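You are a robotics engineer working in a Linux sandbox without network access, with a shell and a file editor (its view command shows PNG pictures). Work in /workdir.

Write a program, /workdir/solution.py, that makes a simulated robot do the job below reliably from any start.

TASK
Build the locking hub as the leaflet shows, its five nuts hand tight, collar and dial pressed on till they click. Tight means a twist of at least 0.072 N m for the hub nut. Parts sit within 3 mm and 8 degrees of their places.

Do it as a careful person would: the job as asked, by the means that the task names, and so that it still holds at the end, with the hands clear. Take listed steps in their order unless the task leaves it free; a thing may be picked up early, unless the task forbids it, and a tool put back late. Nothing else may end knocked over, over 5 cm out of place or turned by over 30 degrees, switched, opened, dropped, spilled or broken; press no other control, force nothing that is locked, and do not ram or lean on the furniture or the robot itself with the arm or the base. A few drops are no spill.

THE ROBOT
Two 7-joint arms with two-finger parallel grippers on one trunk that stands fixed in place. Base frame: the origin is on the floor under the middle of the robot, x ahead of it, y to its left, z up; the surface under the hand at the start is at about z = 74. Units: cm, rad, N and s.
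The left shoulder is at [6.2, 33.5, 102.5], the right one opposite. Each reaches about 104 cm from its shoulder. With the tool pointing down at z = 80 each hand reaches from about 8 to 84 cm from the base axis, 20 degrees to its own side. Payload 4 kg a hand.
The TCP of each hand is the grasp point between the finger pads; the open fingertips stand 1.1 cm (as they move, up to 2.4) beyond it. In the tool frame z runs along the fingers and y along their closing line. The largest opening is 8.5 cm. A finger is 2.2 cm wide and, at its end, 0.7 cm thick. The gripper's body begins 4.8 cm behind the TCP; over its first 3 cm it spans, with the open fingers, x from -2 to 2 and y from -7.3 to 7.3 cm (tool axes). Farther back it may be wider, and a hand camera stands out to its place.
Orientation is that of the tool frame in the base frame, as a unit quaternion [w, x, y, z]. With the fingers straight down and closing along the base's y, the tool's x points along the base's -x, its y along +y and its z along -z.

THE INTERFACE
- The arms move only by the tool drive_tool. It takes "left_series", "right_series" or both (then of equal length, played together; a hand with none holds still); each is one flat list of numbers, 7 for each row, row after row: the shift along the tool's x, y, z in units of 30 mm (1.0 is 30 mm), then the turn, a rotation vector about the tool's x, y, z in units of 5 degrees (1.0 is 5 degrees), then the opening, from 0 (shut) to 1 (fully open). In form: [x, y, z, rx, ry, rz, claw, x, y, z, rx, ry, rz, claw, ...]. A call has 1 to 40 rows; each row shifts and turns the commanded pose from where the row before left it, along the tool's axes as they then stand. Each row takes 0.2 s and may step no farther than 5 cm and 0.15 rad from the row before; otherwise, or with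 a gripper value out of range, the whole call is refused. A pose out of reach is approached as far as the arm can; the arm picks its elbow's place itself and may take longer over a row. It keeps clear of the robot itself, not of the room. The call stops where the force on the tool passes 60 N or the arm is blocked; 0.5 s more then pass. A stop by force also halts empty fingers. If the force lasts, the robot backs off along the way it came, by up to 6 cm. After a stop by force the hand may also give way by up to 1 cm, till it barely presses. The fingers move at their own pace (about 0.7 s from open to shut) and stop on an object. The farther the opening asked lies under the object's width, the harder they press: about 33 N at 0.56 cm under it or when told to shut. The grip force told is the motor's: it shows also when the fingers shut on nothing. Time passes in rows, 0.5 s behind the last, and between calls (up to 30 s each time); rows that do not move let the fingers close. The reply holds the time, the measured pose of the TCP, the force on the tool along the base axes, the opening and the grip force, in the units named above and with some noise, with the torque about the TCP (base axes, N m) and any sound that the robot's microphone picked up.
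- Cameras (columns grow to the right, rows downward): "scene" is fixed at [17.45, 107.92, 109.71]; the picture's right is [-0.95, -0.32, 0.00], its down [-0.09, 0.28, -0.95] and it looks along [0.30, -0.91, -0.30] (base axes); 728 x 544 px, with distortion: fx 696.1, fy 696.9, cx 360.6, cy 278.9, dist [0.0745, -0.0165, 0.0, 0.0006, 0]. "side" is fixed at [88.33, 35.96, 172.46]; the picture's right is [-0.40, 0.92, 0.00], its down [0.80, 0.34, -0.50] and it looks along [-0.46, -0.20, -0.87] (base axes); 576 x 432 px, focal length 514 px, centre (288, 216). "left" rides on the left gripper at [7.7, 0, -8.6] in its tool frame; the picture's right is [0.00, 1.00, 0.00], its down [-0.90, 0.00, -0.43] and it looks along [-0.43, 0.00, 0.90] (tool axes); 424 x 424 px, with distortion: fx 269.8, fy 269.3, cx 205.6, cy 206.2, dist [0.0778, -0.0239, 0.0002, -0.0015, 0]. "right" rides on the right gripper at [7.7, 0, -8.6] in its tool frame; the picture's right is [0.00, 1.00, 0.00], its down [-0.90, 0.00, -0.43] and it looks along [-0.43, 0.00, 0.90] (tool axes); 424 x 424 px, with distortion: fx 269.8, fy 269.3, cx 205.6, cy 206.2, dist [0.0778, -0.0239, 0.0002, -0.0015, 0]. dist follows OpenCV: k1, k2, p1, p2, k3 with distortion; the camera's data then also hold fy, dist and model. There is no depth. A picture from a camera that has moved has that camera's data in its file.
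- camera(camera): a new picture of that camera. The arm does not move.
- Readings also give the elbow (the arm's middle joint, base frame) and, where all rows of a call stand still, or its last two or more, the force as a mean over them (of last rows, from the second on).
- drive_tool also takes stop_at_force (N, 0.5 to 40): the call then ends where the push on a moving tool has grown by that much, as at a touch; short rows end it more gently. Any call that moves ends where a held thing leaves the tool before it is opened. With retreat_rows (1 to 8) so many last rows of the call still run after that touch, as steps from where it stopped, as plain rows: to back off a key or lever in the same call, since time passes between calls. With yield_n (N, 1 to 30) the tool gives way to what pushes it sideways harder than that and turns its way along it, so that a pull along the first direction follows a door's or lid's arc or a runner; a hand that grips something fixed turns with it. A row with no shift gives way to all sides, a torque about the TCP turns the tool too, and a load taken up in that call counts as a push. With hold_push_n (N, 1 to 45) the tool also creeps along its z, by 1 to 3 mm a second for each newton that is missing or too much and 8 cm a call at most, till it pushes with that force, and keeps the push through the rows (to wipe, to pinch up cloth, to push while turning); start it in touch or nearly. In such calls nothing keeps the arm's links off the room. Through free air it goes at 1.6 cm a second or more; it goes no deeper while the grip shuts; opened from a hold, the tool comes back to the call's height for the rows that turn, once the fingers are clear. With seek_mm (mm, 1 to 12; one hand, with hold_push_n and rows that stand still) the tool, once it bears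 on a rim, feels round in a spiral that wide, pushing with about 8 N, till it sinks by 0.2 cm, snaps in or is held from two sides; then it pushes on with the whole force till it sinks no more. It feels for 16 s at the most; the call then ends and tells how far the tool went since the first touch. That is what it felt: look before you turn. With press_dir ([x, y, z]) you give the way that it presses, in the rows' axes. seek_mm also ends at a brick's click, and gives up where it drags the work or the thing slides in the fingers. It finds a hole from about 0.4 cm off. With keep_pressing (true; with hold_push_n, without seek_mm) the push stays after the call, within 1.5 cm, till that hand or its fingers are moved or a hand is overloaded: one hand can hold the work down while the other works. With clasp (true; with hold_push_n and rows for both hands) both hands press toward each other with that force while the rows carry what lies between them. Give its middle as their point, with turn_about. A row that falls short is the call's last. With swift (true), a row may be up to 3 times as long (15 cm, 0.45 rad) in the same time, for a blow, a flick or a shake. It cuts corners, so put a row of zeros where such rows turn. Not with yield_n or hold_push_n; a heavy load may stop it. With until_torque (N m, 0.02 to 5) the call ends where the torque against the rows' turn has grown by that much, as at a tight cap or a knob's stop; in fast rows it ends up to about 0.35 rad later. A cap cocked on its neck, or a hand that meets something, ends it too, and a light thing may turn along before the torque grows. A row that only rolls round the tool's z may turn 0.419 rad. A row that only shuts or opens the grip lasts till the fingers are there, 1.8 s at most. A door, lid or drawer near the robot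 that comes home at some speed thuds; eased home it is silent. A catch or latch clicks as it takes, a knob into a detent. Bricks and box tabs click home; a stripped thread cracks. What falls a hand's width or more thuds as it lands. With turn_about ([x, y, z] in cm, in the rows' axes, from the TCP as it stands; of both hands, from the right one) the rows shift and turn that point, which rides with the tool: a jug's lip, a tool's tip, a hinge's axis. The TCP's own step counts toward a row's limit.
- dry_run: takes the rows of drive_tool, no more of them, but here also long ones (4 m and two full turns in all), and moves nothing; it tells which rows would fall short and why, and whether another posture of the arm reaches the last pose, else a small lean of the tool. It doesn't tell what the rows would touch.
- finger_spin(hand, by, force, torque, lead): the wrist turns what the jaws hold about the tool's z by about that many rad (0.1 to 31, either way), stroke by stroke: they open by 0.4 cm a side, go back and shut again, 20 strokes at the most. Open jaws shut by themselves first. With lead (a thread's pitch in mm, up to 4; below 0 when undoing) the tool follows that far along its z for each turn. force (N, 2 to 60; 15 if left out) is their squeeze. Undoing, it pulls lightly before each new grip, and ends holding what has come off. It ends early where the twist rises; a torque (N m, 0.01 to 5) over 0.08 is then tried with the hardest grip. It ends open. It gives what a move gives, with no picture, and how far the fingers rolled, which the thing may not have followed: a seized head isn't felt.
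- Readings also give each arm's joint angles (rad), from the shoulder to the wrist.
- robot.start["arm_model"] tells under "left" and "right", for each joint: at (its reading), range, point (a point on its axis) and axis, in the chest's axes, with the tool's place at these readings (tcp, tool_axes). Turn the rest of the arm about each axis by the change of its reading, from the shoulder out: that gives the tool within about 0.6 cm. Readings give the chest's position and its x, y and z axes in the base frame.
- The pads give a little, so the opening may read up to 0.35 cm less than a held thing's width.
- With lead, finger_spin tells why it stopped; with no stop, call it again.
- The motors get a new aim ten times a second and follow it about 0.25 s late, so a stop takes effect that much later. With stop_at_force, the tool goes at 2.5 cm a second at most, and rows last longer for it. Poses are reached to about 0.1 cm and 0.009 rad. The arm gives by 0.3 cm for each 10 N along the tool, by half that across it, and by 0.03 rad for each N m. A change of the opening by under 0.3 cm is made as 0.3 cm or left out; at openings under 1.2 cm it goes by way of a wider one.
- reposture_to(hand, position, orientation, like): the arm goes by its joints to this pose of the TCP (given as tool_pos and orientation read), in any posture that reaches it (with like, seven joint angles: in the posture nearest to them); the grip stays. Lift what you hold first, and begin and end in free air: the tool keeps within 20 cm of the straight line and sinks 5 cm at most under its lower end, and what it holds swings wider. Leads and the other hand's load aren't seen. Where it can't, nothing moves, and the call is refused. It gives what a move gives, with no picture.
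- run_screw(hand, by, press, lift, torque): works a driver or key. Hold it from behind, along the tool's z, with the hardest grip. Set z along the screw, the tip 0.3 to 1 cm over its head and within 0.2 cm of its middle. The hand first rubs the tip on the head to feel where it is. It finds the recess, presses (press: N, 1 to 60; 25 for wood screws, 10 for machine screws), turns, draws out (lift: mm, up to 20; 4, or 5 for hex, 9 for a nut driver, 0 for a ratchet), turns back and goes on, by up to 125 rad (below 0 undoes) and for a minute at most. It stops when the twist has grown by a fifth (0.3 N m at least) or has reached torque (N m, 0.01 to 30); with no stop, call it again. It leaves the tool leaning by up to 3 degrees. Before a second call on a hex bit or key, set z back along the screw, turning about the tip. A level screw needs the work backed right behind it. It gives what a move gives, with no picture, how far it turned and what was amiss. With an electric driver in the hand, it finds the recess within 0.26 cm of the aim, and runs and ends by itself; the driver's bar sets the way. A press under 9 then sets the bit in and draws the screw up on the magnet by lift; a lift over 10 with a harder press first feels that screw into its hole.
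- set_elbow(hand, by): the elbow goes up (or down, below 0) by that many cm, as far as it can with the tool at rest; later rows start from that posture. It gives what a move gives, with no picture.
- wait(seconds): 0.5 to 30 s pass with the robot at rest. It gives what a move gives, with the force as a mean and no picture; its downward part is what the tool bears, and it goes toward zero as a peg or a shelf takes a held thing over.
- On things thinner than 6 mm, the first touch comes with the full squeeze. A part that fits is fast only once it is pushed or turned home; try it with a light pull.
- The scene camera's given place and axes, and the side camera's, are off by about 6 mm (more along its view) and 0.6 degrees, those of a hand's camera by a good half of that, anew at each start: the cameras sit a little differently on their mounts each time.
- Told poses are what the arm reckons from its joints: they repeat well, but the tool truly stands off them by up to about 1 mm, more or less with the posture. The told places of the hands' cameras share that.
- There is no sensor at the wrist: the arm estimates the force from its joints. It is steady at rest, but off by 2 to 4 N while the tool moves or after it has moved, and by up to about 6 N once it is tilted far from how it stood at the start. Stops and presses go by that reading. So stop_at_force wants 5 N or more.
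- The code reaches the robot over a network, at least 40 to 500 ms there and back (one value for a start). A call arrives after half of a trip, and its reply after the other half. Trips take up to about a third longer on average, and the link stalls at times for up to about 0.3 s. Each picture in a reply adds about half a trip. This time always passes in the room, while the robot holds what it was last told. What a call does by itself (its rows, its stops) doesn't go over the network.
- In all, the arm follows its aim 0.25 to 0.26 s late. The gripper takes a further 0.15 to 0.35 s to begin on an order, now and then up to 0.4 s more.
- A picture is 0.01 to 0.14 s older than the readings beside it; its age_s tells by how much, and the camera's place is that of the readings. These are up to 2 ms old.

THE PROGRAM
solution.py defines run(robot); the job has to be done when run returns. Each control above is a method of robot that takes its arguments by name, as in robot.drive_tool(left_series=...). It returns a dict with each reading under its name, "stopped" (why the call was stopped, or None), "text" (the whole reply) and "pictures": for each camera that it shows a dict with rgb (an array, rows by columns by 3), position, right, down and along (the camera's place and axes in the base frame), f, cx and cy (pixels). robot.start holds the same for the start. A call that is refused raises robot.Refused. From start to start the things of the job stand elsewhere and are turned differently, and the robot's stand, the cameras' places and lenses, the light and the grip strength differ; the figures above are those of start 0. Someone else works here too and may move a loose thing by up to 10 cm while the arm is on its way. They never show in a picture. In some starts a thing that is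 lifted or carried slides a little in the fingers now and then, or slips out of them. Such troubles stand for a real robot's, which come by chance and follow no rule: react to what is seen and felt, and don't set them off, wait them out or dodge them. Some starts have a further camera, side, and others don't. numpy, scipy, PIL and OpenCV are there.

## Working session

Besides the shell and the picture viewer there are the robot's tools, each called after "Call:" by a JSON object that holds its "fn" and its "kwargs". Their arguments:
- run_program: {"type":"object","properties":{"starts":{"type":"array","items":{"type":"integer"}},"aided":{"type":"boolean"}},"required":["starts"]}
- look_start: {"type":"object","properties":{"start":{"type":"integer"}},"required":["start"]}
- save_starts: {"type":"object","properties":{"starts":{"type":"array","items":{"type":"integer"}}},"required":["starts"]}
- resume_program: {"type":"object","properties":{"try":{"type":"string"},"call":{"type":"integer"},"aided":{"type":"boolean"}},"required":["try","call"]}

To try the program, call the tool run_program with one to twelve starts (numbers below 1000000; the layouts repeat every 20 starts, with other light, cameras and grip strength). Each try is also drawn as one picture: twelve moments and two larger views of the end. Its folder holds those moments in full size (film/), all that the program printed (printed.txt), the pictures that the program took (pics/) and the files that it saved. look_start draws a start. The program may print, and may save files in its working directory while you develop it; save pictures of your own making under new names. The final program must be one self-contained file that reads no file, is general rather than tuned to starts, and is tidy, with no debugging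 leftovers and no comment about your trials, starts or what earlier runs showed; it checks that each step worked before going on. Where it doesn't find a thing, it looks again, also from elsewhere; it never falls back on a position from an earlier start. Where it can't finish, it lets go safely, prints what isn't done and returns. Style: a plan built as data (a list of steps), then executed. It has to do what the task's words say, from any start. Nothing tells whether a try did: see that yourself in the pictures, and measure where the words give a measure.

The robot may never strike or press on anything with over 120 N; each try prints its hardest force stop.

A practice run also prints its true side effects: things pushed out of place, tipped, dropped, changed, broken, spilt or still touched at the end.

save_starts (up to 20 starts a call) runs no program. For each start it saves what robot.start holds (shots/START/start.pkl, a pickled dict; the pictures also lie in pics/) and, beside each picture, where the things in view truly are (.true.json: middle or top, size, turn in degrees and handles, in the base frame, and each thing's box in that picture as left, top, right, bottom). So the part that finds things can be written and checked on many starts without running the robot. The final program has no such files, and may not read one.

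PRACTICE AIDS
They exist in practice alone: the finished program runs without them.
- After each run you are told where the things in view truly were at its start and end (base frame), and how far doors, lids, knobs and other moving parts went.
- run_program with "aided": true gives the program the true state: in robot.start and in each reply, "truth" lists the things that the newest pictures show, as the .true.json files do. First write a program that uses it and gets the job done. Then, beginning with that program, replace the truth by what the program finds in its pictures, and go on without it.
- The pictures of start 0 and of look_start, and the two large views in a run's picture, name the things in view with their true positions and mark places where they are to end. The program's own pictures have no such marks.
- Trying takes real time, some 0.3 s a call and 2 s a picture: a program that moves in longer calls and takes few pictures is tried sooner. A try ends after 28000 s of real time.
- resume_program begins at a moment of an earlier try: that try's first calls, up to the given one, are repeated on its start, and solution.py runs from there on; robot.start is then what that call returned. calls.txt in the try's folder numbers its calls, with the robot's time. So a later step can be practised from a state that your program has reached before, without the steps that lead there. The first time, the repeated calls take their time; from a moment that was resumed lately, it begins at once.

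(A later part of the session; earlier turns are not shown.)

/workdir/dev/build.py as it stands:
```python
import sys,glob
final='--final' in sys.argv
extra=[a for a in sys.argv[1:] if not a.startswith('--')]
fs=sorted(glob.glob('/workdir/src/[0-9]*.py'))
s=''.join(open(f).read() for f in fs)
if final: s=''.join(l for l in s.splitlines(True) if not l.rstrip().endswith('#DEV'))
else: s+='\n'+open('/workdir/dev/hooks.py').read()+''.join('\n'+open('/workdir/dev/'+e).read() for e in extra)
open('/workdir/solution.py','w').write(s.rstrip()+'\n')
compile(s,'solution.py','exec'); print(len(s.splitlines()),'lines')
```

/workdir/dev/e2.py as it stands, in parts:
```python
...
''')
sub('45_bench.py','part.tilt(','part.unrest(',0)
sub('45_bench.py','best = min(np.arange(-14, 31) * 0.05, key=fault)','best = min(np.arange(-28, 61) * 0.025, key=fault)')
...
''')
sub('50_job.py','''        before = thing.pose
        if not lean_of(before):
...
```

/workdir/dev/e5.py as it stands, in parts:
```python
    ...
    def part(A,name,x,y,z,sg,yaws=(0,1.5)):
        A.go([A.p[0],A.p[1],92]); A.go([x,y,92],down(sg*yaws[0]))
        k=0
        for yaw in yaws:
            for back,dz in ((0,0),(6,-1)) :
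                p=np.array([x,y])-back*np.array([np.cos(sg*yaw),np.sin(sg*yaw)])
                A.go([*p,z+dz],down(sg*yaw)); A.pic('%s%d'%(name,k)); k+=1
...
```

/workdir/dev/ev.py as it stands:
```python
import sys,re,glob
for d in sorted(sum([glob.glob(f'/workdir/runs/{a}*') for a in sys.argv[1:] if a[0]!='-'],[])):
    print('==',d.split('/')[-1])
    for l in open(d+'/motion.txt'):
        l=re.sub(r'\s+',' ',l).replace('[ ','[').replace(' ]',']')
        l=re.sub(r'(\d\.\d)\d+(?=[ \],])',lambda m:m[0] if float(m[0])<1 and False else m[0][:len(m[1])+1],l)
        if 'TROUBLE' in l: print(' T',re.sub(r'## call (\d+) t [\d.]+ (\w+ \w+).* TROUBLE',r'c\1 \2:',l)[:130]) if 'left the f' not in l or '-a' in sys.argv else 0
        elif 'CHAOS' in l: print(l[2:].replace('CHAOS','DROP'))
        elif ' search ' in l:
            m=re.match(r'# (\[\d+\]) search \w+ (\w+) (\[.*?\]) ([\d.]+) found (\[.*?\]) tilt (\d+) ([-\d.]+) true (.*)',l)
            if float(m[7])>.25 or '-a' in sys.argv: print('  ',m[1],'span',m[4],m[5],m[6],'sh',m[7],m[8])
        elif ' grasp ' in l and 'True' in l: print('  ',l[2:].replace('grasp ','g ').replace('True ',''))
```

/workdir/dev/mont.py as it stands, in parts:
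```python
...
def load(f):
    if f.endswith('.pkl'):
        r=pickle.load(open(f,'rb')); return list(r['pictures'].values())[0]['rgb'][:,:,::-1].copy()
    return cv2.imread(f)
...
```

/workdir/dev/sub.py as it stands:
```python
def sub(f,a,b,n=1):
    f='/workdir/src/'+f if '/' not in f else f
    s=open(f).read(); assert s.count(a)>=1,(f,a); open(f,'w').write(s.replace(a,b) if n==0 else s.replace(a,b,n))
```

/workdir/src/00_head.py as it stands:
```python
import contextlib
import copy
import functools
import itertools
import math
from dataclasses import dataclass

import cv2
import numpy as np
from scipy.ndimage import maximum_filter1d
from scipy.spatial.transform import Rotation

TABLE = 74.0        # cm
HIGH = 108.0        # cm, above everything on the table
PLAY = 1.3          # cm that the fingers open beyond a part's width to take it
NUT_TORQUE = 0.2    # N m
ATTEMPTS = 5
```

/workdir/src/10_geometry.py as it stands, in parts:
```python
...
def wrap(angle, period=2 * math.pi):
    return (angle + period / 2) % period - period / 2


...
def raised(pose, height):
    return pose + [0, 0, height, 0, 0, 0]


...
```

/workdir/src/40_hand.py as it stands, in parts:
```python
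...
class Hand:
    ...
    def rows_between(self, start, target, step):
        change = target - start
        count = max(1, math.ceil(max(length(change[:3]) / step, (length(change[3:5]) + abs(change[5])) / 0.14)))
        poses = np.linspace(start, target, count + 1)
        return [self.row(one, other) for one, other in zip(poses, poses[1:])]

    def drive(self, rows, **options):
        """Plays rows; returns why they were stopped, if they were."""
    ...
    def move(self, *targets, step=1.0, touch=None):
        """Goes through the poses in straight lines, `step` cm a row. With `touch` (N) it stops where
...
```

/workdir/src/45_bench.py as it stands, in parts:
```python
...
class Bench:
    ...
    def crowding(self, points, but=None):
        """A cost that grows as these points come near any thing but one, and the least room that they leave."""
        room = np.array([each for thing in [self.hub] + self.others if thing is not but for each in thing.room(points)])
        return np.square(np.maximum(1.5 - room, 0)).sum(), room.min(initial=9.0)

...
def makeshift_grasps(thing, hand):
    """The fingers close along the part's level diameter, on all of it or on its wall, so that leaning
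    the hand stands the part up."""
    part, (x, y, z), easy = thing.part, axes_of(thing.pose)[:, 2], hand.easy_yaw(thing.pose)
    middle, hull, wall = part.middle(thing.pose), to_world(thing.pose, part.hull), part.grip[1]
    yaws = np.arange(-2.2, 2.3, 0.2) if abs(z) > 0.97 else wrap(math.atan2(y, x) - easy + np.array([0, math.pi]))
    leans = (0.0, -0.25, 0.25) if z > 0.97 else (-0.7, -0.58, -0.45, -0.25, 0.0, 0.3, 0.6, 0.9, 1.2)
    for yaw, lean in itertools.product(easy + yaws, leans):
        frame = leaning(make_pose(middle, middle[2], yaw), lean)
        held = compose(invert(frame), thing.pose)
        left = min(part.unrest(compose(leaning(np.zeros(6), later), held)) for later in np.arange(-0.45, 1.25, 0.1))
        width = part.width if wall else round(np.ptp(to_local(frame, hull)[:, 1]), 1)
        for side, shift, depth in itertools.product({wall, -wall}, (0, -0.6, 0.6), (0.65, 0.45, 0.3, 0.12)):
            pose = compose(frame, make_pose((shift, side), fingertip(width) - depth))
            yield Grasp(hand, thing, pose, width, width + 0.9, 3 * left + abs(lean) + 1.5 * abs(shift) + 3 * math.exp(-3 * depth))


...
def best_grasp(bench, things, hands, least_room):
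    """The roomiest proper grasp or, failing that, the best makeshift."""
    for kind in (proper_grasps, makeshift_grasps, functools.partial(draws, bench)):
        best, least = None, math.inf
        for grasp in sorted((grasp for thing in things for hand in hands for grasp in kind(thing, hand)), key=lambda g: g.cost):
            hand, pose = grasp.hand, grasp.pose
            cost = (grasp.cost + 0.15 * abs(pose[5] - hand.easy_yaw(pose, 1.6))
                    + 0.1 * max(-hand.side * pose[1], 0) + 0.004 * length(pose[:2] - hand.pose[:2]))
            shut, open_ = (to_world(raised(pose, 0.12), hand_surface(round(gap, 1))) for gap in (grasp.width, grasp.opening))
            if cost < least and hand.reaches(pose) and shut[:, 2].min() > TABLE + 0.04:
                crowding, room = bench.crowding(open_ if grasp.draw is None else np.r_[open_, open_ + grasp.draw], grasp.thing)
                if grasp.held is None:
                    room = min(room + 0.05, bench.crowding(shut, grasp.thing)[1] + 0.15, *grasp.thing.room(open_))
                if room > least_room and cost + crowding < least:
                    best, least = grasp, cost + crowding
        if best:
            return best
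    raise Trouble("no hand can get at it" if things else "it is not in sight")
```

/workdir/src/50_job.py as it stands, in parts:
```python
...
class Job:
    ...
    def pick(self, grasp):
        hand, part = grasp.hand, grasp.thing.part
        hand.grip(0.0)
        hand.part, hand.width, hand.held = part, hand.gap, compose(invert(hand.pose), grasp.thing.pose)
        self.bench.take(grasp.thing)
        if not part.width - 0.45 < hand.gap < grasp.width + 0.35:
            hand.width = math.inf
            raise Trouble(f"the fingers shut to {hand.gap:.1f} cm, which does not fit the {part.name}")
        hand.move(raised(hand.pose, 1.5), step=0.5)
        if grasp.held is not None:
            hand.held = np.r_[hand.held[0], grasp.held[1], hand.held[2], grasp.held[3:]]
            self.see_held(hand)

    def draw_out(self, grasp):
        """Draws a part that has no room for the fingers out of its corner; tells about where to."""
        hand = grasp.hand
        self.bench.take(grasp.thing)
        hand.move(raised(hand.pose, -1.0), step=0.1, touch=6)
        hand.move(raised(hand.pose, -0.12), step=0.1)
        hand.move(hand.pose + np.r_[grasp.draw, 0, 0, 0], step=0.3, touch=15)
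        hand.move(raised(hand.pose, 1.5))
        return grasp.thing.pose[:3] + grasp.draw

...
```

```bash
cd /workdir && awk '/^## call 4[0-9][0-9] .*nut onto/{c=1} c{print} /call 502/{exit}' runs/026_start110/motion.txt | sed -e 's/ q \[[^]]*\]//' | grep -v "  pic\|# \[.*\] ? " | cut -c1-200 | sed -n '1,200p' | awk 'NR>0' | grep -n "grasp\|stop_at\|TROUBLE\|search\|##" | tail -42; python - <<'E'
import pickle
for n in (116,120,124):
    T=pickle.load(open('/workdir/runs/026_start110/p%03d.pkl'%n,'rb'))['truth']
    print(n,[(t['name'][-4:],t['centre'],t.get('tilt')) for t in T if t['centre'][2]<77])
E
```

```text
1:## call 424 t 1087.2 nut onto stud 2, hand tight 
4:# [116] grasp right [ 27.746 -23.563  78.398  -0.115  -0.035  -1.276] 0.12 True 0.0 [-0.906 -3.381  0.   ]
6:c428 t1107.5 r pose [ 27.67  -23.41   80.23   -0.111  -0.032  -1.277] err [-0.012 -0.058 -0.001  0.004  0.003 -0.   ] gap 0.0 F [-1.6, -0.7, -1.0] 26.7 {'stop_at_force': 8} | 
7:c429 t1108.7 r pose [ 27.79  -23.52   78.63   -0.119  -0.036  -1.278] err [ 0.053  0.015 -0.012 -0.004 -0.001 -0.002] gap 0.0 F [0.3, -0.7, 0.4] 26.6 {'stop_at_force': 8} | 
8:c430 t1109.4 r pose [ 27.75  -23.53   78.4    -0.119  -0.036  -1.278] err [ 0.004  0.033  0.002 -0.004 -0.001 -0.002] gap 0.0 F [-0.5, -1.1, -0.4] 26.2 {'stop_at_force': 8} | 
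9:c431 t1111.3 r pose [ 27.72  -23.55   78.07   -0.119  -0.036  -1.278] err [-0.03 -0.02  0.67  0.    0.    0.  ] gap 0.0 F [-0.8, -0.5, -1.2] 26.7 {'stop_at_force': 6} | stopped in row 6 (right hand): 
11:c433 t1115.4 r pose [ 27.24  -26.28   78.01   -0.114  -0.035  -1.278] err [ 0.426  0.641 -0.05   0.004  0.002  0.   ] gap 0.0 F [1.0, -1.4, -1.0] 26.3 {'stop_at_force': 15} | right hand out of reach, 
20:# [120] search hub nut [ 26.361 -26.181  74.914] 4.8 found [ 28.01  -22.818  74.759] tilt 101 0.686 true ([28.0, -22.8, 74.7], 99)
23:# [120] grasp right [ 27.833 -23.549  78.37   -0.115  -0.035  -1.277] 0.12 True 0.0 [-0.906 -3.381  0.   ]
25:c449 t1163.1 r pose [ 27.76  -23.33   80.15   -0.115  -0.031  -1.277] err [-0.009  0.006 -0.064 -0.001  0.003  0.001] gap 0.0 F [-0.9, 0.6, -0.7] 26.1 {'stop_at_force': 8} | 
26:c450 t1164.3 r pose [ 27.83  -23.49   78.59   -0.11   -0.038  -1.275] err [ 0.006  0.029 -0.035  0.005 -0.003  0.002] gap 0.0 F [0.3, -0.8, -0.4] 26.8 {'stop_at_force': 8} | 
27:c451 t1165.1 r pose [ 27.87  -23.58   78.42   -0.118  -0.041  -1.285] err [ 0.037 -0.031  0.05  -0.004 -0.007 -0.008] gap 0.0 F [-0.8, -0.1, -1.3] 26.9 {'stop_at_force': 8} | 
28:c452 t1167.0 r pose [ 27.81  -23.58   78.07   -0.118  -0.041  -1.285] err [-0.06  0.    0.65  0.    0.    0.  ] gap 0.0 F [-0.7, -0.1, -0.6] 23.1 {'stop_at_force': 6} | stopped in row 7 (right hand): 
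30:c454 t1172.1 r pose [ 27.17  -26.63   78.05   -0.12   -0.03   -1.285] err [ 0.276  0.331 -0.01  -0.002  0.014  0.   ] gap 0.0 F [0.4, 1.0, -1.1] 26.1 {'stop_at_force': 15} | right hand out of reach, a
39:# [124] search hub nut [ 26.476 -26.088  74.882] 4.8 found [ 27.855 -23.065  74.792] tilt 96 0.651 true ([27.9, -23.1, 74.8], 92)
42:# [124] grasp right [ 28.446 -23.155  76.588  -0.      0.     -3.292] 2.893 True 1.6 
44:c470 t1217.6 r pose [ 28.44  -23.13   80.13    0.006  -0.002  -3.288] err [-0.006  0.025  0.03   0.006 -0.002  0.004] gap 2.48 F [-1.8, -0.5, -1.2] 0.1 {'stop_at_force': 8} | 
45:c471 t1218.8 r pose [ 28.42  -23.14   78.5     0.      0.006  -3.296] err [-0.026  0.015  0.     0.     0.006 -0.004] gap 2.48 F [0.8, -0.5, 0.7] 0.1 {'stop_at_force': 8} | 
46:c472 t1220.5 r pose [ 28.44  -23.15   77.41    0.002  -0.     -3.29 ] err [-0.006  0.005  0.822  0.002 -0.     0.002] gap 2.48 F [-0.9, -1.4, 0.9] 0.2 {'stop_at_force': 8} | stopped in row 5 (right ha
47:## call 472 t 1220.5 nut onto stud 2, hand tight TROUBLE the fingers met something beside the hub nut
64:# [134] search hub nut [ 27.837 -23.345  74.   ] 2.3 found [ 27.908 -23.086  74.8  ] tilt 91 0.619 true ([27.9, -23.1, 74.8], 92)
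65:## call 496 t 1267.4 nut onto stud 2, hand tight 
68:# [134] grasp right [ 28.499 -23.171  76.597  -0.      0.     -3.284] 2.661 True 1.6 
70:c500 t1285.2 r pose [ 28.5   -23.16   80.06    0.002  -0.004  -3.286] err [ 0.001  0.011 -0.002  0.002 -0.004 -0.002] gap 2.57 F [-1.0, -1.2, -1.8] 0.0 {'stop_at_force': 8} | 
71:c501 t1286.5 r pose [ 28.53  -23.16   78.46   -0.004   0.004  -3.286] err [ 0.031  0.011 -0.002 -0.004  0.004 -0.002] gap 2.57 F [-0.2, 0.4, -0.1] 0.1 {'stop_at_force': 8} | 
72:c502 t1288.4 r pose [ 28.58  -23.18   77.21   -0.004   0.004  -3.286] err [ 0.081 -0.009  0.613 -0.004  0.004 -0.002] gap 2.57 F [-1.2, 0.5, -0.3] 0.0 {'stop_at_force': 8} | stopped in row 5 (right ha
73:## call 502 t 1288.4 nut onto stud 2, hand tight TROUBLE the fingers met something beside the hub nut
116 [(' nut', [27.9, -22.9, 74.7], 99), (' nut', [53.1, 8.3, 74.6], 0)]
120 [(' nut', [28.0, -22.8, 74.7], 99), (' nut', [53.1, 8.3, 74.6], 0)]
124 [(' nut', [27.9, -23.1, 74.8], 92), (' nut', [53.1, 8.3, 74.6], 0)]
```

```bash
cd /workdir && cat dev/mont.py dev/ls.py dev/t_draw.py | head -80
```

```text
import sys,cv2,pickle,numpy as np
def load(f):
    if f.endswith('.pkl'):
        r=pickle.load(open(f,'rb')); return list(r['pictures'].values())[0]['rgb'][:,:,::-1].copy()
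    return cv2.imread(f)
def mont(ims,cols):
    h=max(i.shape[0] for i in ims); w=max(i.shape[1] for i in ims)
    ims=[cv2.copyMakeBorder(i,0,h-i.shape[0],0,w-i.shape[1],0) for i in ims]
    while len(ims)%cols: ims.append(np.zeros_like(ims[0]))
    return np.vstack([np.hstack(ims[i:i+cols]) for i in range(0,len(ims),cols)])
if __name__=='__main__':
    out,cols,s=sys.argv[1],int(sys.argv[2]),float(sys.argv[3]); fs=sys.argv[4:]
    crop=None;rot=False
    if fs[0]=='rot': rot=True; fs=fs[1:]
    if fs[0].startswith('c='): crop=list(map(int,fs[0][2:].split(','))); fs=fs[1:]
    ims=[]
    for f in fs:
        im=load(f)
        if crop: im=im[crop[1]:crop[3],crop[0]:crop[2]]
        if rot: im=im[::-1,::-1]
        im=cv2.resize(im,None,fx=s,fy=s,interpolation=cv2.INTER_CUBIC if s>1 else cv2.INTER_AREA)
        cv2.putText(im,f.split('/')[-1][:-4],(3,12),0,0.45,(0,255,255),1)
        ims.append(im)
    cv2.imwrite(out,mont(ims,cols))
import sys,time
from load import *
P={p.name:p for p in STOCK}; P['dial']=DIAL
def unpack(T):
    out=[]
    for n,pose,x in T:
        if n: out.append(Thing(P[n].solids,pose,P[n]))
        elif x=='rack': out.append(Thing(RACK,pose))
        else:
            sol=[]
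            for k,d in x[1]:
                o=object.__new__(globals()[k]); o.__dict__.update(d); sol.append(o)
            out.append(Thing(sol,pose))
    return out
def case(f):
    S=pickle.load(open(f,'rb')); d=os.path.dirname(f); pics=[getpic(f'{d}/p{k:03d}.pkl') for k in S['pics']]
    part=P[S['part']]; things=unpack(S['things'])
    T=pickle.load(open(f'{d}/p{S["pics"][-1]:03d}.pkl','rb'))['truth'] if pics else []
    T=[t for t in T or [] if t['name']==part.name and length(np.array(t['centre'][:2])-S['place'][:2])<S['span']+1 and t['centre'][2]>70]
    # things dropped earlier in the experiment are unknown to the bench: any of them is a right answer
    T=[t for t in T if all(x.part is not part or length(x.pose[:2]-t['centre'][:2])>1 for x in things)]
    return S,part,pics,things,T
if __name__=='__main__':
    V='-v' in sys.argv; ims=[]
    fs=[f for a in sys.argv[1:] if a[0]!='-' for f in sorted(glob.glob('/workdir/runs/'+a+'.pkl')) if 'state' not in f]
    for f in fs:
        S,part,pics,things,T=case(f)
        if not pics or ('-w' in sys.argv and S['span']<8) or ('-c' in sys.argv and S['span']>8): continue
        t0=time.time(); seat=compose(S['hub'],raised(S['site'],part.heights[2]))
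        th=search_lost(part,pics,things,np.array(S['place']),S['span'],seat); pose,share=th.pose,th.trust-1
        c=to_world(pose,[0,0,part.height/2]); t=min(T,key=lambda t:length(c-t['centre']),default=None)
        err=length(c-t['centre']) if t else -1
        print(f[-14:-4],part.name[-6:],S['span'],'%.2f'%share,np.round(c-S['hub'][:3],1),round(np.degrees(lean_of(pose))),'| true',*((np.round(t['centre']-S['hub'][:3],1),t['tilt']) if t else ()),'err %.2f'%err,'BAD' if err>0.35 else '','%.0fs'%(time.time()-t0),flush=True)
        if '-d' in sys.argv:
            for p in pics:
                im=draw(p,[(part.wire,pose)],4 if part.radius<2 else 2); cc=(p.project(np.array(t['centre']) if t and '-t' in sys.argv else c))*(4 if part.radius<2 else 2)
                ims.append(cv2.getRectSubPix(im,(300,300),(float(cc[0]),float(cc[1]))))
    if ims: cv2.imwrite('a.png',mont(ims,4))
from load import *
import time
exec(open('/workdir/dev/hooks.py').read().replace("open('motion.txt','a')","sys.stdout"))
class R: 
    start=pickle.load(open(sorted(glob.glob('/workdir/shots/*/start.pkl'))[0],'rb'))
    start['t']=5
for f in sys.argv[1:]:
    open('/workdir/dev/resume.txt','w').write('/workdir/runs/'+f+'.pkl')
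    job=Job(R); left=resume(job,list(PLAN)); os.remove('/workdir/dev/resume.txt')
    th=job.bench.loose(left[0].part); t0=time.time()
    g=best_grasp(job.bench,th,job.hands,0.15)
    print(g.hand.name,g.thing.pose-np.r_[job.bench.hub.pose[:3],0,0,0],g.pose,g.cost,g.draw,time.time()-t0)
```

```bash
cd /workdir && python dev/mont.py dev/a.png 3 1 runs/026_start110/p114.pkl runs/026_start110/p116.pkl runs/026_start110/p124.pkl && python - <<'E'
import pickle,numpy as np
np.set_printoptions(suppress=True,precision=2)
S=pickle.load(open('/workdir/runs/026_start110/state0424.pkl','rb'))
for o in S['bench']['others']: print(o)
print(S['bench']['hub'])
E
cat dev/load.py
```

```text
(None, array([64.54, 21.46, 74.  , -0.  ,  0.  , -0.12]), 1.0, None, np.float64(22.4265041288942))
(None, array([ 47.55, -16.71,  74.  ,   0.  ,   0.  ,   4.61]), 1.0, None, 'rack')
('hub dial', array([ 27.28, -18.76,  73.99,   0.  ,   0.  ,  -1.5 ]), np.float32(0.9371039), None, None)
('hub nut', array([53.12,  8.26, 74.  ,  0.  ,  0.  ,  0.44]), np.float32(0.9283202), None, None)
('hub nut', array([ 27.27, -22.8 ,  74.91,   0.3 ,   1.75,   2.47]), np.float64(1.6762753116822093), None, None)
[42.51 10.99 74.    0.    0.    0.  ]
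import glob,pickle,os
for _f in sorted(glob.glob('/workdir/src/[0-9]*.py')):
    exec(compile(open(_f).read(),_f,'exec'))
np.set_printoptions(suppress=True,linewidth=170,precision=3)
import sys
def dbg(*a):
    if '-v' in sys.argv: print(*[np.round(x,3) if isinstance(x,(np.ndarray,float)) else x for x in a])
def getpic(f,mount=None):
    r=pickle.load(open(f,'rb')); h,sh=list(r['pictures'].items())[0]
    if 'pose' in r:
        p=Picture(sh,r['pose'][:3],r['gap'],r['mount'] if mount is None else mount); p.hand=r['pose']; return p
    m=np.zeros(6) if mount is None else mount
    if 'reading' in r: return Picture(sh,r['reading'][h+'_tool_pos'],r['reading'][h+'_finger_gap'],m)
    R=np.stack([sh['right'],sh['down'],sh['along']],1)@CAMERA_AXES.T
    return Picture(sh,np.array(sh['position'])-R@CAMERA_PLACE,8.5,m)
def draw(pic,items,s=3,crop=None):
    im=cv2.resize(pic.rgb[:,:,::-1].astype(np.uint8),None,fx=s,fy=s,interpolation=cv2.INTER_CUBIC)
    allp=[]
    for (solids,pose),c in zip(items,[(0,0,255),(255,255,0),(255,0,255)]*20):
        _,px,_=pic.edges(solids,pose); allp.append(px)
        for u in (px+.5)*s-.5: im[int(round(u[1])),int(round(u[0]))]=c
        if s>3:
            for u in (px+.5)*s-.5: cv2.circle(im,(int(round(u[0])),int(round(u[1]))),1,c,-1)
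    if crop=='mask':
        m=cv2.resize(pic.clear,None,fx=s,fy=s,interpolation=cv2.INTER_NEAREST); im[m==0]//=2; im[m==0,0]+=80
    elif crop:
        a=allp[0]; c=((a.min(0)+a.max(0))/2*s).astype(int) if len(a) else np.array([212,212])*s
        im=cv2.getRectSubPix(im,(crop,crop),(float(c[0]),float(c[1])))
    return im
from mont import mont
VERBOSE='-v' in sys.argv
```

View /workdir/dev/a.png

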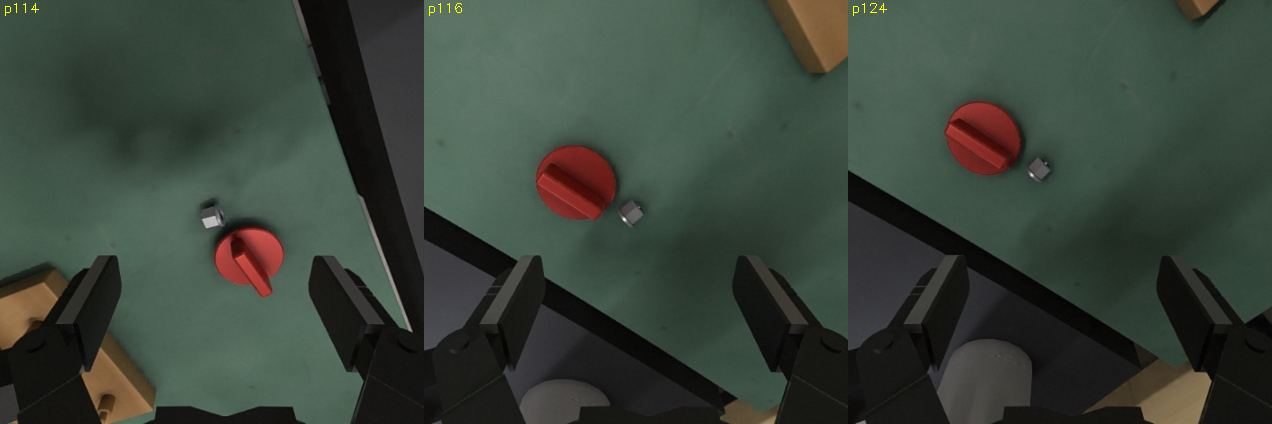

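```bash
cd /workdir && grep -A8 "grasp .* True 0.0" runs/026_start103/motion.txt runs/024*/motion.txt runs/025*/motion.txt -h | sed -e 's/ q \[[^]]*\]//' | grep -v "  pic" | cut -c1-190; python - <<'E'
import pickle
for n in (109,110,111,115,121):
    T=pickle.load(open('/workdir/runs/026_start103/p%03d.pkl'%n,'rb'))['truth']
    print(n,[(t['name'][-4:],t['centre'],t.get('tilt')) for t in T if t['centre'][2]<77])
E
python dev/mont.py dev/a.png 3 1 runs/026_start103/p110.pkl runs/026_start103/p115.pkl runs/026_start103/p116.pkl
```

```text
# [110] grasp right [57.588 -1.812 78.049  0.019 -0.119 -2.984] 0.12 True 0.0 [3.5 0.  0. ]
c410 t1364.0 r pose [57.38  -1.88  81.15   0.016 -0.121 -2.979] err [ 0.015 -0.032 -0.052 -0.003 -0.003  0.005] gap 0.0 F [0.1, 1.4, -0.3] 25.9 {} | 
c411 t1365.6 r pose [57.34  -1.83  79.95   0.015 -0.119 -2.987] err [-0.025  0.018  0.026 -0.004 -0.001 -0.003] gap 0.0 F [0.0, 2.0, 2.2] 26.2 {'stop_at_force': 8} | 
c412 t1367.2 r pose [57.59  -1.85  78.3    0.021 -0.117 -2.985] err [ 0.036 -0.032 -0.036  0.002  0.002 -0.001] gap 0.0 F [-0.3, 2.0, 1.6] 26.2 {'stop_at_force': 8} | 
c414 t1369.0 r pose [57.6   -1.83  78.1    0.021 -0.117 -2.985] err [ 0.012 -0.018  0.051  0.002  0.002 -0.001] gap 0.0 F [0.3, 1.6, 1.6] 26.5 {'stop_at_force': 8} | 
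c415 t1371.4 r pose [57.6   -1.83  77.93   0.021 -0.115 -2.985] err [ 0.     0.     0.83  -0.     0.002  0.   ] gap 0.0 F [0.3, 1.1, 2.1] 25.5 {'stop_at_force': 6} | stopped in row 7 (right 
c416 t1372.8 r pose [57.58  -1.82  77.92   0.021 -0.115 -2.985] err [-0.02  0.01  0.11  0.    0.    0.  ] gap 0.0 F [0.0, 1.3, 3.1] 26.0 {} | 
c417 t1376.1 r pose [61.14  -1.9   77.88   0.023 -0.117 -2.985] err [ 0.06  -0.08  -0.04   0.002 -0.002  0.   ] gap 0.0 F [-0.8, 0.9, 0.3] 26.2 {'stop_at_force': 15} | 
--
# [116] grasp left [56.938 -1.671 78.163 -0.453  0.212  1.132] 0.5 True 0.0 [3.381 0.906 0.   ]
c431 t1452.5 l pose [57.33  -0.71  81.25  -0.451  0.217  1.128] err [-0.052  0.016 -0.017  0.002  0.005 -0.004] gap 0.0 F [0.2, 1.3, -0.1] 26.2 {} | 
c432 t1454.0 l pose [57.36  -0.7   80.07  -0.458  0.207  1.134] err [-0.022  0.026 -0.005 -0.005 -0.005  0.001] gap 0.0 F [-0.3, 2.8, 0.2] 26.6 {'stop_at_force': 8} | 
c433 t1455.5 l pose [57.07  -1.44  78.62  -0.45   0.21   1.133] err [ 0.014 -0.02  -0.05   0.003 -0.002  0.   ] gap 0.0 F [-1.3, 2.9, 0.9] 26.4 {'stop_at_force': 8} | 
c435 t1457.5 l pose [56.93  -1.64  78.23  -0.449  0.21   1.13 ] err [-0.008  0.031  0.067  0.004 -0.002 -0.003] gap 0.0 F [-0.4, 2.9, 0.6] 26.8 {'stop_at_force': 8} | 
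c436 t1460.3 l pose [57.04  -1.62  77.97  -0.449  0.21   1.13 ] err [0.11 0.02 0.74 0.   0.   0.  ] gap 0.0 F [2.4, 2.3, 2.0] 22.9 {'stop_at_force': 6} | stopped in row 9 (left hand): the fo
c437 t1461.6 l pose [56.99  -1.69  77.95  -0.453  0.208  1.131] err [-0.05  -0.07   0.1   -0.004 -0.002  0.001] gap 0.0 F [3.2, 1.7, 4.0] 23.7 {} | 
c438 t1465.0 l pose [60.26  -0.8   77.94  -0.454  0.215  1.126] err [-0.111 -0.016 -0.01  -0.001  0.007 -0.005] gap 0.0 F [-1.3, 2.0, 2.4] 23.0 {'stop_at_force': 15} | 
--
# [0] grasp left [59.929 13.276 79.603 -0.299  0.401  3.783] 1.5 True 0.0 [3.5 0.  0. ]
c534 t1159.2 l pose [64.19  23.75  82.36   0.017  0.275  3.093] err [ 3.479  9.89  -4.46   0.316 -0.126 -0.69 ] gap 0.0 F [1.3, 1.7, 1.3] 30.8 {} | 
c535 t1162.2 l pose [60.71  13.86  86.93  -0.303  0.404  3.784] err [-0.001  0.     0.11  -0.003  0.003  0.001] gap 0.0 F [0.4, 1.8, 0.3] 30.6 {} | 
c536 t1165.0 l pose [60.71  13.87  81.27  -0.304  0.401  3.786] err [-0.001  0.01  -0.12  -0.005  0.001  0.003] gap 0.0 F [1.2, -0.4, 2.2] 30.7 {'stop_at_force': 8} | 
c537 t1166.2 l pose [60.14  13.33  80.    -0.292  0.404  3.777] err [ 0.043 -0.071  0.014  0.007  0.003 -0.006] gap 0.0 F [1.6, 1.8, 2.0] 30.6 {'stop_at_force': 8} | 
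# [1] seen stud spacer [59.054 13.583 76.233  0.     0.    -0.   ] [0.076 0.028] 0.719
c539 t1167.4 l pose [59.98  13.41  79.61  -0.296  0.4    3.788] err [-0.026  0.107  0.007  0.003 -0.001  0.005] gap 0.0 F [1.4, 0.9, 1.7] 30.8 {'stop_at_force': 8} | 
c540 t1170.0 l pose [60.1   13.37  79.2   -0.297  0.397  3.786] err [ 0.12  -0.04   0.59  -0.001 -0.002 -0.002] gap 0.0 F [0.3, 1.4, 3.8] 30.9 {'stop_at_force': 6} | stopped in row 10 (left 
--
# [23] grasp left [59.893 13.346 79.603 -0.353  0.354  0.783] 1.5 True 0.0 [3.5 0.  0. ]
c602 t1385.4 l pose [61.24  14.71  86.63  -0.355  0.348  0.781] err [-0.03  -0.01   0.018  0.003 -0.001  0.   ] gap 0.0 F [-0.1, 1.5, -0.7] 31.9 {} | 
c603 t1386.4 l pose [60.62  14.03  87.04  -0.353  0.355  0.784] err [ 0.026 -0.013  0.009  0.     0.001  0.001] gap 0.0 F [0.7, 3.0, 0.9] 31.3 {} | 
c604 t1389.2 l pose [60.56  13.99  81.39  -0.353  0.357  0.786] err [-0.034 -0.053 -0.022 -0.001  0.002  0.003] gap 0.0 F [-0.2, 0.9, 2.1] 32.6 {'stop_at_force': 8} | 
c605 t1390.4 l pose [60.    13.53  80.03  -0.353  0.357  0.786] err [-0.05   0.028  0.023 -0.001  0.002  0.003] gap 0.0 F [0.7, 1.0, 2.5] 31.8 {'stop_at_force': 8} | 
c607 t1391.6 l pose [59.93  13.36  79.56  -0.353  0.357  0.786] err [ 0.037  0.014 -0.043 -0.001  0.002  0.003] gap 0.0 F [0.4, 1.2, 2.6] 32.2 {'stop_at_force': 8} | 
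c608 t1394.1 l pose [60.    13.36  79.23  -0.353  0.355  0.784] err [ 0.07   0.     0.67   0.001 -0.001 -0.002] gap 0.0 F [0.4, 1.4, 3.9] 32.4 {'stop_at_force': 6} | stopped in row 9 (left h
c609 t1395.1 l pose [59.96  13.38  79.23  -0.355  0.354  0.786] err [-0.04   0.02   0.12  -0.002 -0.001  0.002] gap 0.0 F [0.7, 0.3, 3.4] 32.0 {} | 
--
# [28] grasp left [60.638 13.523 79.246 -0.355  0.352  0.79 ] 1.5 True 0.0 [3.381 0.906 0.   ]
c623 t1441.1 l pose [61.24  14.12  81.26  -0.356  0.355  0.791] err [-0.043 -0.054 -0.004 -0.001  0.003  0.   ] gap 0.0 F [-0.6, 0.8, 1.5] 22.4 {} | 
c624 t1442.2 l pose [61.27  14.19  80.92  -0.351  0.344  0.79 ] err [-0.013  0.016 -0.004  0.004 -0.008 -0.001] gap 0.0 F [-0.3, 0.3, 0.4] 23.0 {'stop_at_force': 8} | 
c625 t1443.4 l pose [60.72  13.56  79.54  -0.356  0.355  0.791] err [-0.023 -0.069  0.02  -0.001  0.003  0.   ] gap 0.0 F [0.4, 0.2, 0.9] 23.0 {'stop_at_force': 8} | 
c626 t1444.2 l pose [60.72  13.56  79.22  -0.359  0.356  0.793] err [ 0.082  0.037 -0.026 -0.004  0.004  0.003] gap 0.0 F [0.0, -0.5, 1.9] 23.2 {'stop_at_force': 8} | 
c627 t1446.8 l pose [60.74  13.54  78.36  -0.357  0.352  0.791] err [ 0.02  -0.02   0.14   0.002 -0.003 -0.003] gap 0.0 F [-0.2, 0.4, 4.8] 23.0 {'stop_at_force': 6} | 
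c628 t1447.8 l pose [60.74  13.54  78.36  -0.359  0.352  0.791] err [ 0.     0.     0.12  -0.002 -0.001 -0.   ] gap 0.0 F [-0.1, 0.2, 6.6] 23.0 {} | 
c629 t1450.8 l pose [64.03  14.41  78.06  -0.356  0.355  0.791] err [-0.091 -0.036 -0.3    0.003  0.003  0.   ] gap 0.0 F [-0.9, 0.2, 0.6] 23.3 {'stop_at_force': 15} | 
c630 t1451.8 l pose [64.07  14.4   79.61  -0.356  0.355  0.791] err [ 0.04 -0.01  0.05  0.    0.    0.  ] gap 0.0 F [-0.4, 0.5, -0.5] 22.4 {} | 
--
# [-1] grasp left [44.703  4.849 79.34  -0.079  0.09   0.718] 0.12 True 0.0 [-3.5  0.   0. ]
c573 t1208.2 l pose [44.83   5.03  81.22  -0.077  0.091  0.716] err [-0.038  0.037  0.066  0.002  0.001 -0.002] gap 0.0 F [-0.5, 2.6, -0.2] 29.3 {} | 
c574 t1209.5 l pose [44.81   4.84  79.53  -0.077  0.091  0.716] err [ 0.086 -0.027 -0.035  0.002  0.001 -0.002] gap 0.0 F [-1.0, 1.6, -0.8] 29.0 {'stop_at_force': 8} | 
c575 t1210.2 l pose [44.62   4.83  79.35  -0.077  0.091  0.716] err [-0.083 -0.019  0.01   0.002  0.001 -0.002] gap 0.0 F [-0.7, 2.1, -1.0] 29.3 {'stop_at_force': 8} | 
c576 t1212.7 l pose [44.7    4.82  78.91  -0.082  0.093  0.723] err [ 0.08  -0.01   0.56  -0.005  0.002  0.006] gap 0.0 F [0.0, 2.2, -0.7] 27.3 {'stop_at_force': 6} | stopped in row 9 (left 
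c577 t1213.7 l pose [44.71   4.82  78.9   -0.081  0.091  0.723] err [ 0.01   0.     0.11   0.001 -0.002  0.   ] gap 0.0 F [-0.3, 2.0, 1.0] 27.7 {} | 
c578 t1216.7 l pose [41.11   4.76  78.78  -0.081  0.091  0.723] err [-0.1  -0.06 -0.12  0.    0.   -0.  ] gap 0.0 F [2.4, 1.3, -0.3] 29.5 {'stop_at_force': 15} | 
c579 t1217.7 l pose [41.18   4.78  80.24  -0.082  0.093  0.723] err [ 0.07   0.02  -0.04  -0.001  0.002 -0.   ] gap 0.0 F [0.3, 1.4, -2.2] 29.5 {} | 
c580 t1219.0 l pose [41.19   4.79  81.12  -0.081  0.091  0.721] err [ 0.01   0.01  -0.032  0.001 -0.002 -0.002] gap 8.52 F [0.9, 2.0, -2.0] 0.0 {} | 
109 [(' nut', [56.9, -2.0, 74.6], 0)]
110 [(' nut', [56.9, -2.0, 74.6], 0)]
111 [(' nut', [56.9, -2.0, 74.6], 0)]
115 [(' nut', [56.9, -2.0, 74.6], 0)]
121 [(' nut', [60.0, -1.2, 74.6], 0)]
```

View /workdir/dev/a.png

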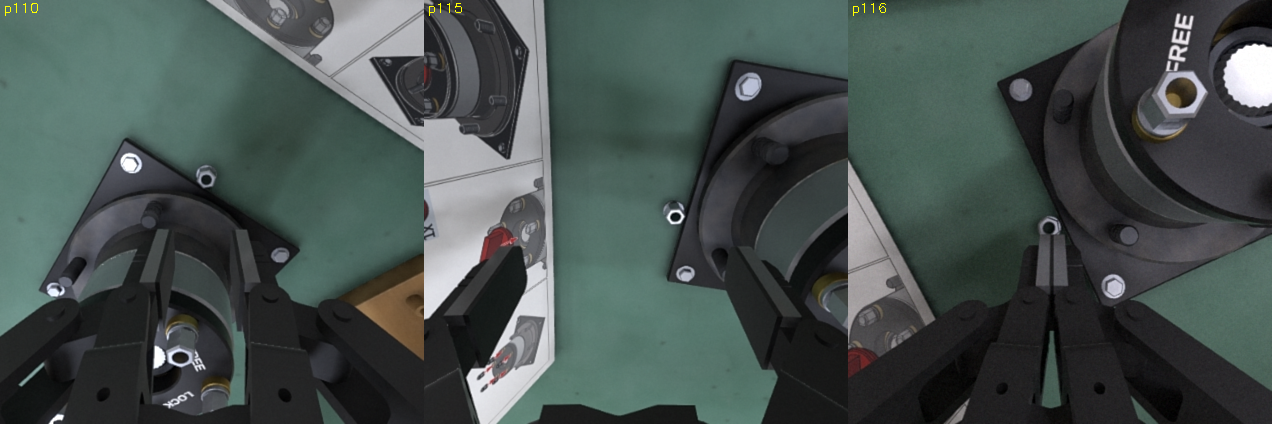

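```bash
cd /workdir/dev && cp -r ../src ../src_bak5 && python - <<'E'
from sub import sub
sub('50_job.py','''        hand.move(raised(hand.pose, -0.12), step=0.1)
        hand.move(hand.pose + np.r_[grasp.draw, 0, 0, 0], step=0.3, touch=15)
''','''        hand.drive(hand.rows_between(hand.pose, hand.pose, 1.0) * 4
                   + hand.rows_between(hand.pose, hand.pose + np.r_[grasp.draw, 0, 0, 0], 0.3), hold_push_n=8)
''')
sub('50_job.py','if not part.width - 0.45 < hand.gap','if not min(part.width, grasp.width) - 0.45 < hand.gap')
sub('45_bench.py','''    the hand stands the part up."""''','''    the hand stands the part up. One that lies on its side may also be moved by its ends."""''')
sub('45_bench.py','''    yaws = np.arange(-2.2, 2.3, 0.2) if abs(z) > 0.97 else wrap(math.atan2(y, x) - easy + np.array([0, math.pi]))
''','''    ways = np.linspace(0, 2 * math.pi, 4 if abs(z) < 0.3 and not wall else 2, False)
    yaws = np.arange(-2.2, 2.3, 0.2) if abs(z) > 0.97 else wrap(math.atan2(y, x) - easy + ways)
''')
sub('45_bench.py','''                    room = min(room + 0.05, bench.crowding(shut, grasp.thing)[1] + 0.15, *grasp.thing.room(open_))
''','''                    room = min(room + 0.05, bench.crowding(shut, grasp.thing)[1] + 0.15)
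                    crowding += 12 * max(0.55 - room, 0)
                    room = min([room, *grasp.thing.room(open_)])
''')
sub('00_head.py','ATTEMPTS = 5','ATTEMPTS = 7')
E
cd .. && ls runs/026_start103/state04* runs/026_start110/state04*; python dev/t_draw.py 026_start110/state0424 026_start103/state0402 2>&1 | tail -5; cat dev/x5.py; grep -n "^## call [34]" runs/026_start103/motion.txt
```

```text
runs/026_start103/state0406.pkl
runs/026_start103/state0475.pkl
runs/026_start110/state0424.pkl
runs/026_start110/state0496.pkl
  File "/workdir/dev/t_draw.py", line 9, in <module>
    job=Job(R); left=resume(job,list(PLAN)); os.remove('/workdir/dev/resume.txt')
                     ~~~~~~^^^^^^^^^^^^^^^^
  File "<string>", line 32, in resume
FileNotFoundError: [Errno 2] No such file or directory: '/workdir/runs/026_start103/state0402.pkl'
_resume=resume
def resume(job,left): return _resume(job,left)[:1]
63:## call 41 t 92.8 thrust washer onto the shaft 
498:## call 301 t 540.9 nut onto stud 1, hand tight 
542:## call 327 t 735.1 nut onto stud 3, hand tight 
587:## call 354 t 941.1 nut onto stud 5, hand tight 
634:## call 380 t 1140.9 nut onto stud 2, hand tight 
682:## call 406 t 1338.8 nut onto stud 4, hand tight 
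779:## call 475 t 1696.8 dial into the cover, till it clicks 
```

```bash
cd /workdir && python dev/t_draw.py 026_start110/state0424 026_start103/state0406 2>&1 | tail -5; echo /workdir/runs/026_start103/state0406.pkl > dev/resume.txt; python dev/build.py x5.py
```

```text
right [-15.245 -33.794   0.914   0.295   1.754   2.468] [ 27.868 -23.04   76.669  -0.247   0.042  -1.738] 6.394584158671839 None 1.807643175125122
left [ 9.192  2.051  0.001  0.     0.    -0.453] [57.173 -1.912 78.164 -0.452  0.213  1.13 ] 1.5 [3.5 0.  0. ] 22.96985912322998
1715 lines
```

Call:
{"fn": "resume_program", "kwargs": {"try": "026_start103", "call": 406, "aided": true}}

```text
start 103: the program ran to its end; ended at 1788 s after 96 calls; force stops 0; side effects: none; picture: runs/028_start103/film.png
truly, at the start (base frame, cm): thrust washer middle [55.2, -33.1, 77.2], turned -104.0 degrees; drive gear middle [38.8, -19.0, 75.2], turned 94.0 degrees; clutch ring middle [29.1, -4.8, 74.7], turned 96.0 degrees; hub body middle [53.0, 11.4, 75.7], turned -72.0 degrees; hub cover middle [51.1, 30.9, 74.6], turned -163.0 degrees; stud spacer middle [51.7, -22.5, 77.2], turned -104.0 degrees; stud spacer middle [50.5, -27.3, 77.2], turned -104.0 degrees; stud spacer middle [49.2, -32.1, 77.2], turned -104.0 degrees; stud spacer middle [58.0, -22.8, 77.2], turned -104.0 degrees; stud spacer middle [56.9, -27.1, 77.2], turned -104.0 degrees; retaining collar middle [34.5, 27.2, 74.4], turned -68.0 degrees; hub nut middle [34.3, 8.6, 74.6], turned 111.0 degrees; hub nut middle [29.0, 14.7, 74.6], turned 119.0 degrees; hub nut middle [32.2, -27.1, 74.6], turned 178.0 degrees; hub nut middle [41.0, 9.7, 74.6], turned 174.0 degrees; hub nut middle [56.9, -2.0, 74.6], turned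 -134.0 degrees
truly, at the end (base frame, cm): thrust washer middle [47.5, -4.0, 79.4], turned -122.0 degrees; drive gear middle [47.5, -3.9, 80.8], turned 91.0 degrees; clutch ring middle [47.5, -4.0, 81.3], turned 58.0 degrees; hub body middle [47.5, -4.0, 80.9], turned -90.0 degrees; hub cover middle [47.5, -3.9, 83.2], turned -162.0 degrees; stud spacer middle [51.9, -3.9, 84.0], turned -21.0 degrees; stud spacer middle [44.0, -6.5, 84.0], turned -21.0 degrees; stud spacer middle [43.9, -1.4, 84.0], turned -35.0 degrees; stud spacer middle [48.8, 0.2, 84.0], turned -95.0 degrees; stud spacer middle [48.9, -8.2, 84.0], turned -105.0 degrees; retaining collar middle [47.5, -4.0, 82.4], turned -75.0 degrees; hub nut middle [48.9, -8.2, 84.9], turned 79.0 degrees; hub nut middle [43.9, -1.4, 84.9], turned 78.0 degrees; hub nut middle [51.9, -4.0, 84.9], turned -174.0 degrees; hub nut middle [48.9, 0.2, 84.9], turned 139.0 degrees; hub nut middle [43.9, -6.6, 84.9], turned 79.0 degrees
The hub is built.
```

```bash
cd /workdir && ls runs | tail -3 && python dev/ev.py 028 | cut -c1-200; grep -A12 "grasp .* True 0.0" runs/028*/motion.txt | sed -e 's/ q \[[^]]*\]//' | grep -v "  pic" | cut -c1-260; cat runs/028*/printed.txt
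```

```text
027_start111
027_start89
028_start103
== 028_start103
   [0] g right [57.59 -1.80 78.04 0.01 -0.11 -2.98] 0.12 0.0 [3.5 0. 0.] 
   [5] span 4.8 [56.77 -1.90 74.65] 0 sh 0.63 ([56.9, -2.0, 74.6], 0) 
   [6] g left [57.40 -1.93 78.16 -0.45 0.21 1.13] 1.5 0.0 [3.38 0.90 0.] 
   [11] span 4.8 [57.72 -1.67 74.79] 101 sh 0.61 ([57.9, -1.7, 74.7], 99) 
   [11] g right [58.86 -2.07 76.66 0.09 0.28 -0.33] 5.44 1.6 
   [15] span 2.88 [29.21 4.87 74.65] 0 sh 0.79 ([29.3, 4.8, 74.6], 0) 
# [0] grasp right [57.593 -1.804 78.049  0.019 -0.119 -2.984] 0.12 True 0.0 [3.5 0.  0. ]
c410 t1364.4 r pose [57.33  -1.78  81.12   0.022 -0.123 -2.985] err [-0.039  0.059 -0.082  0.003 -0.004 -0.001] gap 0.0 F [0.9, 2.4, 0.2] 25.9 {} | 
c411 t1366.0 r pose [57.43  -1.89  79.86   0.022 -0.121 -2.985] err [ 0.061 -0.051 -0.066  0.003 -0.002 -0.001] gap 0.0 F [0.6, 1.8, 0.9] 25.9 {'stop_at_force': 8} | 
c412 t1367.6 r pose [57.52  -1.76  78.41   0.013 -0.115 -2.983] err [-0.038  0.049  0.072 -0.006  0.003  0.001] gap 0.0 F [-0.7, 1.2, 1.0] 25.5 {'stop_at_force': 8} | 
c414 t1369.4 r pose [57.58  -1.82  78.06   0.022 -0.123 -2.985] err [-0.013 -0.016  0.011  0.003 -0.004 -0.001] gap 0.0 F [0.3, 0.8, 1.3] 26.3 {'stop_at_force': 8} | 
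c415 t1371.7 r pose [57.52  -1.85  77.94   0.019 -0.117 -2.983] err [-0.06  -0.03   0.88  -0.002  0.006  0.002] gap 0.0 F [0.7, 1.1, 1.5] 26.0 {'stop_at_force': 6} | stopped in row 6 (right hand): the force on the tool changed by as much as was asked; the comm
c416 t1375.9 r pose [61.23  -1.76  76.49   0.021 -0.117 -2.983] err [ 3.65   0.06  -0.57  -0.     0.006  0.002] gap 0.0 F [-4.9, 1.9, 5.2] 26.0 {'hold_push_n': 8} | 
c417 t1377.9 r pose [61.27  -1.75  77.6    0.021 -0.119 -2.983] err [ 0.04   0.01  -0.39   0.    -0.002  0.   ] gap 0.0 F [0.4, 1.6, 0.3] 26.2 {} | 
c418 t1379.5 r pose [61.28  -1.79  81.54   0.022 -0.121 -2.983] err [ 0.01  -0.04   0.051  0.    -0.002  0.   ] gap 8.48 F [-0.1, 0.8, 0.4] 0.1 {} | 
c419 t1385.1 r pose [59.02  -1.44  84.75  -0.    -0.002 -0.348] err [ 0.073  0.003 -0.091 -0.    -0.002 -0.003] gap 8.48 F [0.6, 1.6, 0.5] 0.0 {} | 
c421 t1389.1 r pose [60.56  -0.48  84.93  -0.001  0.01  -1.745] err [ 0.008  0.032  0.089 -0.001  0.01   0.   ] gap 8.48 F [0.1, 1.6, 2.0] 0.1 {} | 
--
# [6] grasp left [57.406 -1.936 78.163 -0.453  0.213  1.132] 1.5 True 0.0 [3.381 0.906 0.   ]
c430 t1451.9 l pose [57.89  -0.92  81.32  -0.452  0.208  1.137] err [ 0.039  0.069  0.048  0.001 -0.005  0.005] gap 0.0 F [0.6, 3.3, -0.3] 26.7 {} | 
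c431 t1453.3 l pose [57.79  -1.01  80.05  -0.457  0.22   1.127] err [-0.061 -0.021 -0.027 -0.005  0.008 -0.004] gap 0.0 F [-0.3, 1.9, -0.6] 26.9 {'stop_at_force': 8} | 
c432 t1454.9 l pose [57.57  -1.75  78.69  -0.453  0.207  1.135] err [ 0.045 -0.067  0.017 -0.001 -0.005  0.004] gap 0.0 F [0.2, 2.7, -2.4] 26.7 {'stop_at_force': 8} | 
c434 t1456.9 l pose [57.38  -1.87  78.17  -0.454  0.208  1.137] err [-0.026  0.066  0.007 -0.002 -0.004  0.005] gap 0.0 F [-1.2, 2.0, -0.2] 26.4 {'stop_at_force': 8} | 
c435 t1459.5 l pose [57.43  -1.9   77.98  -0.45   0.213  1.128] err [ 0.05  -0.03   0.81   0.004  0.004 -0.009] gap 0.0 F [0.9, 1.4, -0.1] 23.0 {'stop_at_force': 6} | stopped in row 8 (left hand): the force on the tool changed by as much as was asked; the comm
c436 t1463.5 l pose [60.41  -1.5   76.68  -0.451  0.214  1.128] err [ 3.03   0.37  -0.49   0.003  0.006 -0.009] gap 0.0 F [-1.7, 3.9, 2.3] 26.8 {'hold_push_n': 8} | 
c437 t1464.8 l pose [60.45  -1.52  78.13  -0.45   0.213  1.128] err [ 0.04  -0.02  -0.05   0.001 -0.002  0.   ] gap 0.0 F [0.7, 0.7, -2.2] 26.8 {} | 
c438 t1466.6 l pose [60.48  -1.58  81.55  -0.45   0.213  1.128] err [ 0.03  -0.06   0.041 -0.     0.     0.   ] gap 0.0 F [1.0, 2.4, -0.2] 26.8 {} | 
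c439 t1472.2 l pose [ 45.83   53.96  107.99    0.002  -0.001   2.022] err [-0.17  -0.04  -0.01   0.002 -0.001  0.004] gap 0.0 F [0.3, 1.0, -1.8] 26.5 {} | 
c440 t1477.1 r pose [59.11  -0.66  84.65  -0.008  0.003 -0.336] err [ 0.223 -0.13  -0.19  -0.008  0.003 -0.004] gap 8.48 F [0.0, 0.4, -0.1] 0.0 {} | 
The hub is built.
```

```bash
cd /workdir && ls -d runs/*start{23,43,63,83} 2>/dev/null; for d in runs/*start{23,43,63,83}; do [ -f $d/motion.txt ] && { echo $d; grep " grasp " $d/motion.txt | tail -5 | cut -c1-120; }; done; diff src_bak2/10_geometry.py src/10_geometry.py; python - <<'E'
import pickle,numpy as np
np.set_printoptions(suppress=True,precision=2)
S=pickle.load(open('/workdir/runs/026_start103/state0406.pkl','rb'))
for o in S['bench']['others']: print(o)
print(S['bench']['hub'])
E
```

```text
runs/005_start23
runs/012_start43
runs/014_start63
runs/018_start83
runs/012_start43
runs/014_start63
# [18] grasp right [ 54.864 -32.594  79.081   0.      0.     -0.937] 0.173 False
# [24] grasp right [ 38.624 -18.513  77.482   0.      0.     -1.2  ] 0.015 False
# [30] grasp right [28.569 -4.581 76.038  0.     0.    -0.6  ] 0.005 False
# [36] grasp left [34.537 27.187 76.462  0.     0.     1.4  ] 0.012 False
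runs/018_start83
# [40] grasp right [28.522 -4.487 76.055 -0.     0.    -0.6  ] 0.0 False 6.4
# [51] grasp left [34.476 27.279 76.475 -0.     0.     1.4  ] 0.0 False 3.8
# [62] grasp right [ 39.724 -44.661  77.602  -0.      0.     -3.61 ] 0.0 False 0.9
# [69] grasp left [57.091  9.971 77.983 -0.     0.     1.253] 0.0 False 2.18
# [76] grasp left [47.449 30.958 76.504 -0.     0.     1.546] 0.0 False 3.45
(None, array([66.62, -4.33, 74.  , -0.  ,  0.  ,  0.07]), 1.0, None, np.float64(21.853709799203127))
(None, array([ 53.64, -28.02,  74.  ,   0.  ,   0.  ,   4.46]), 1.0, None, 'rack')
('hub dial', array([ 39.75, -44.51,  73.99,   0.  ,   0.  ,  -0.46]), np.float32(0.94670755), None, None)
('hub nut', array([56.63, -1.88, 74.  ,  0.  ,  0.  , -0.45]), np.float32(0.928905), None, None)
[47.44 -3.93 74.    0.    0.    0.  ]
```

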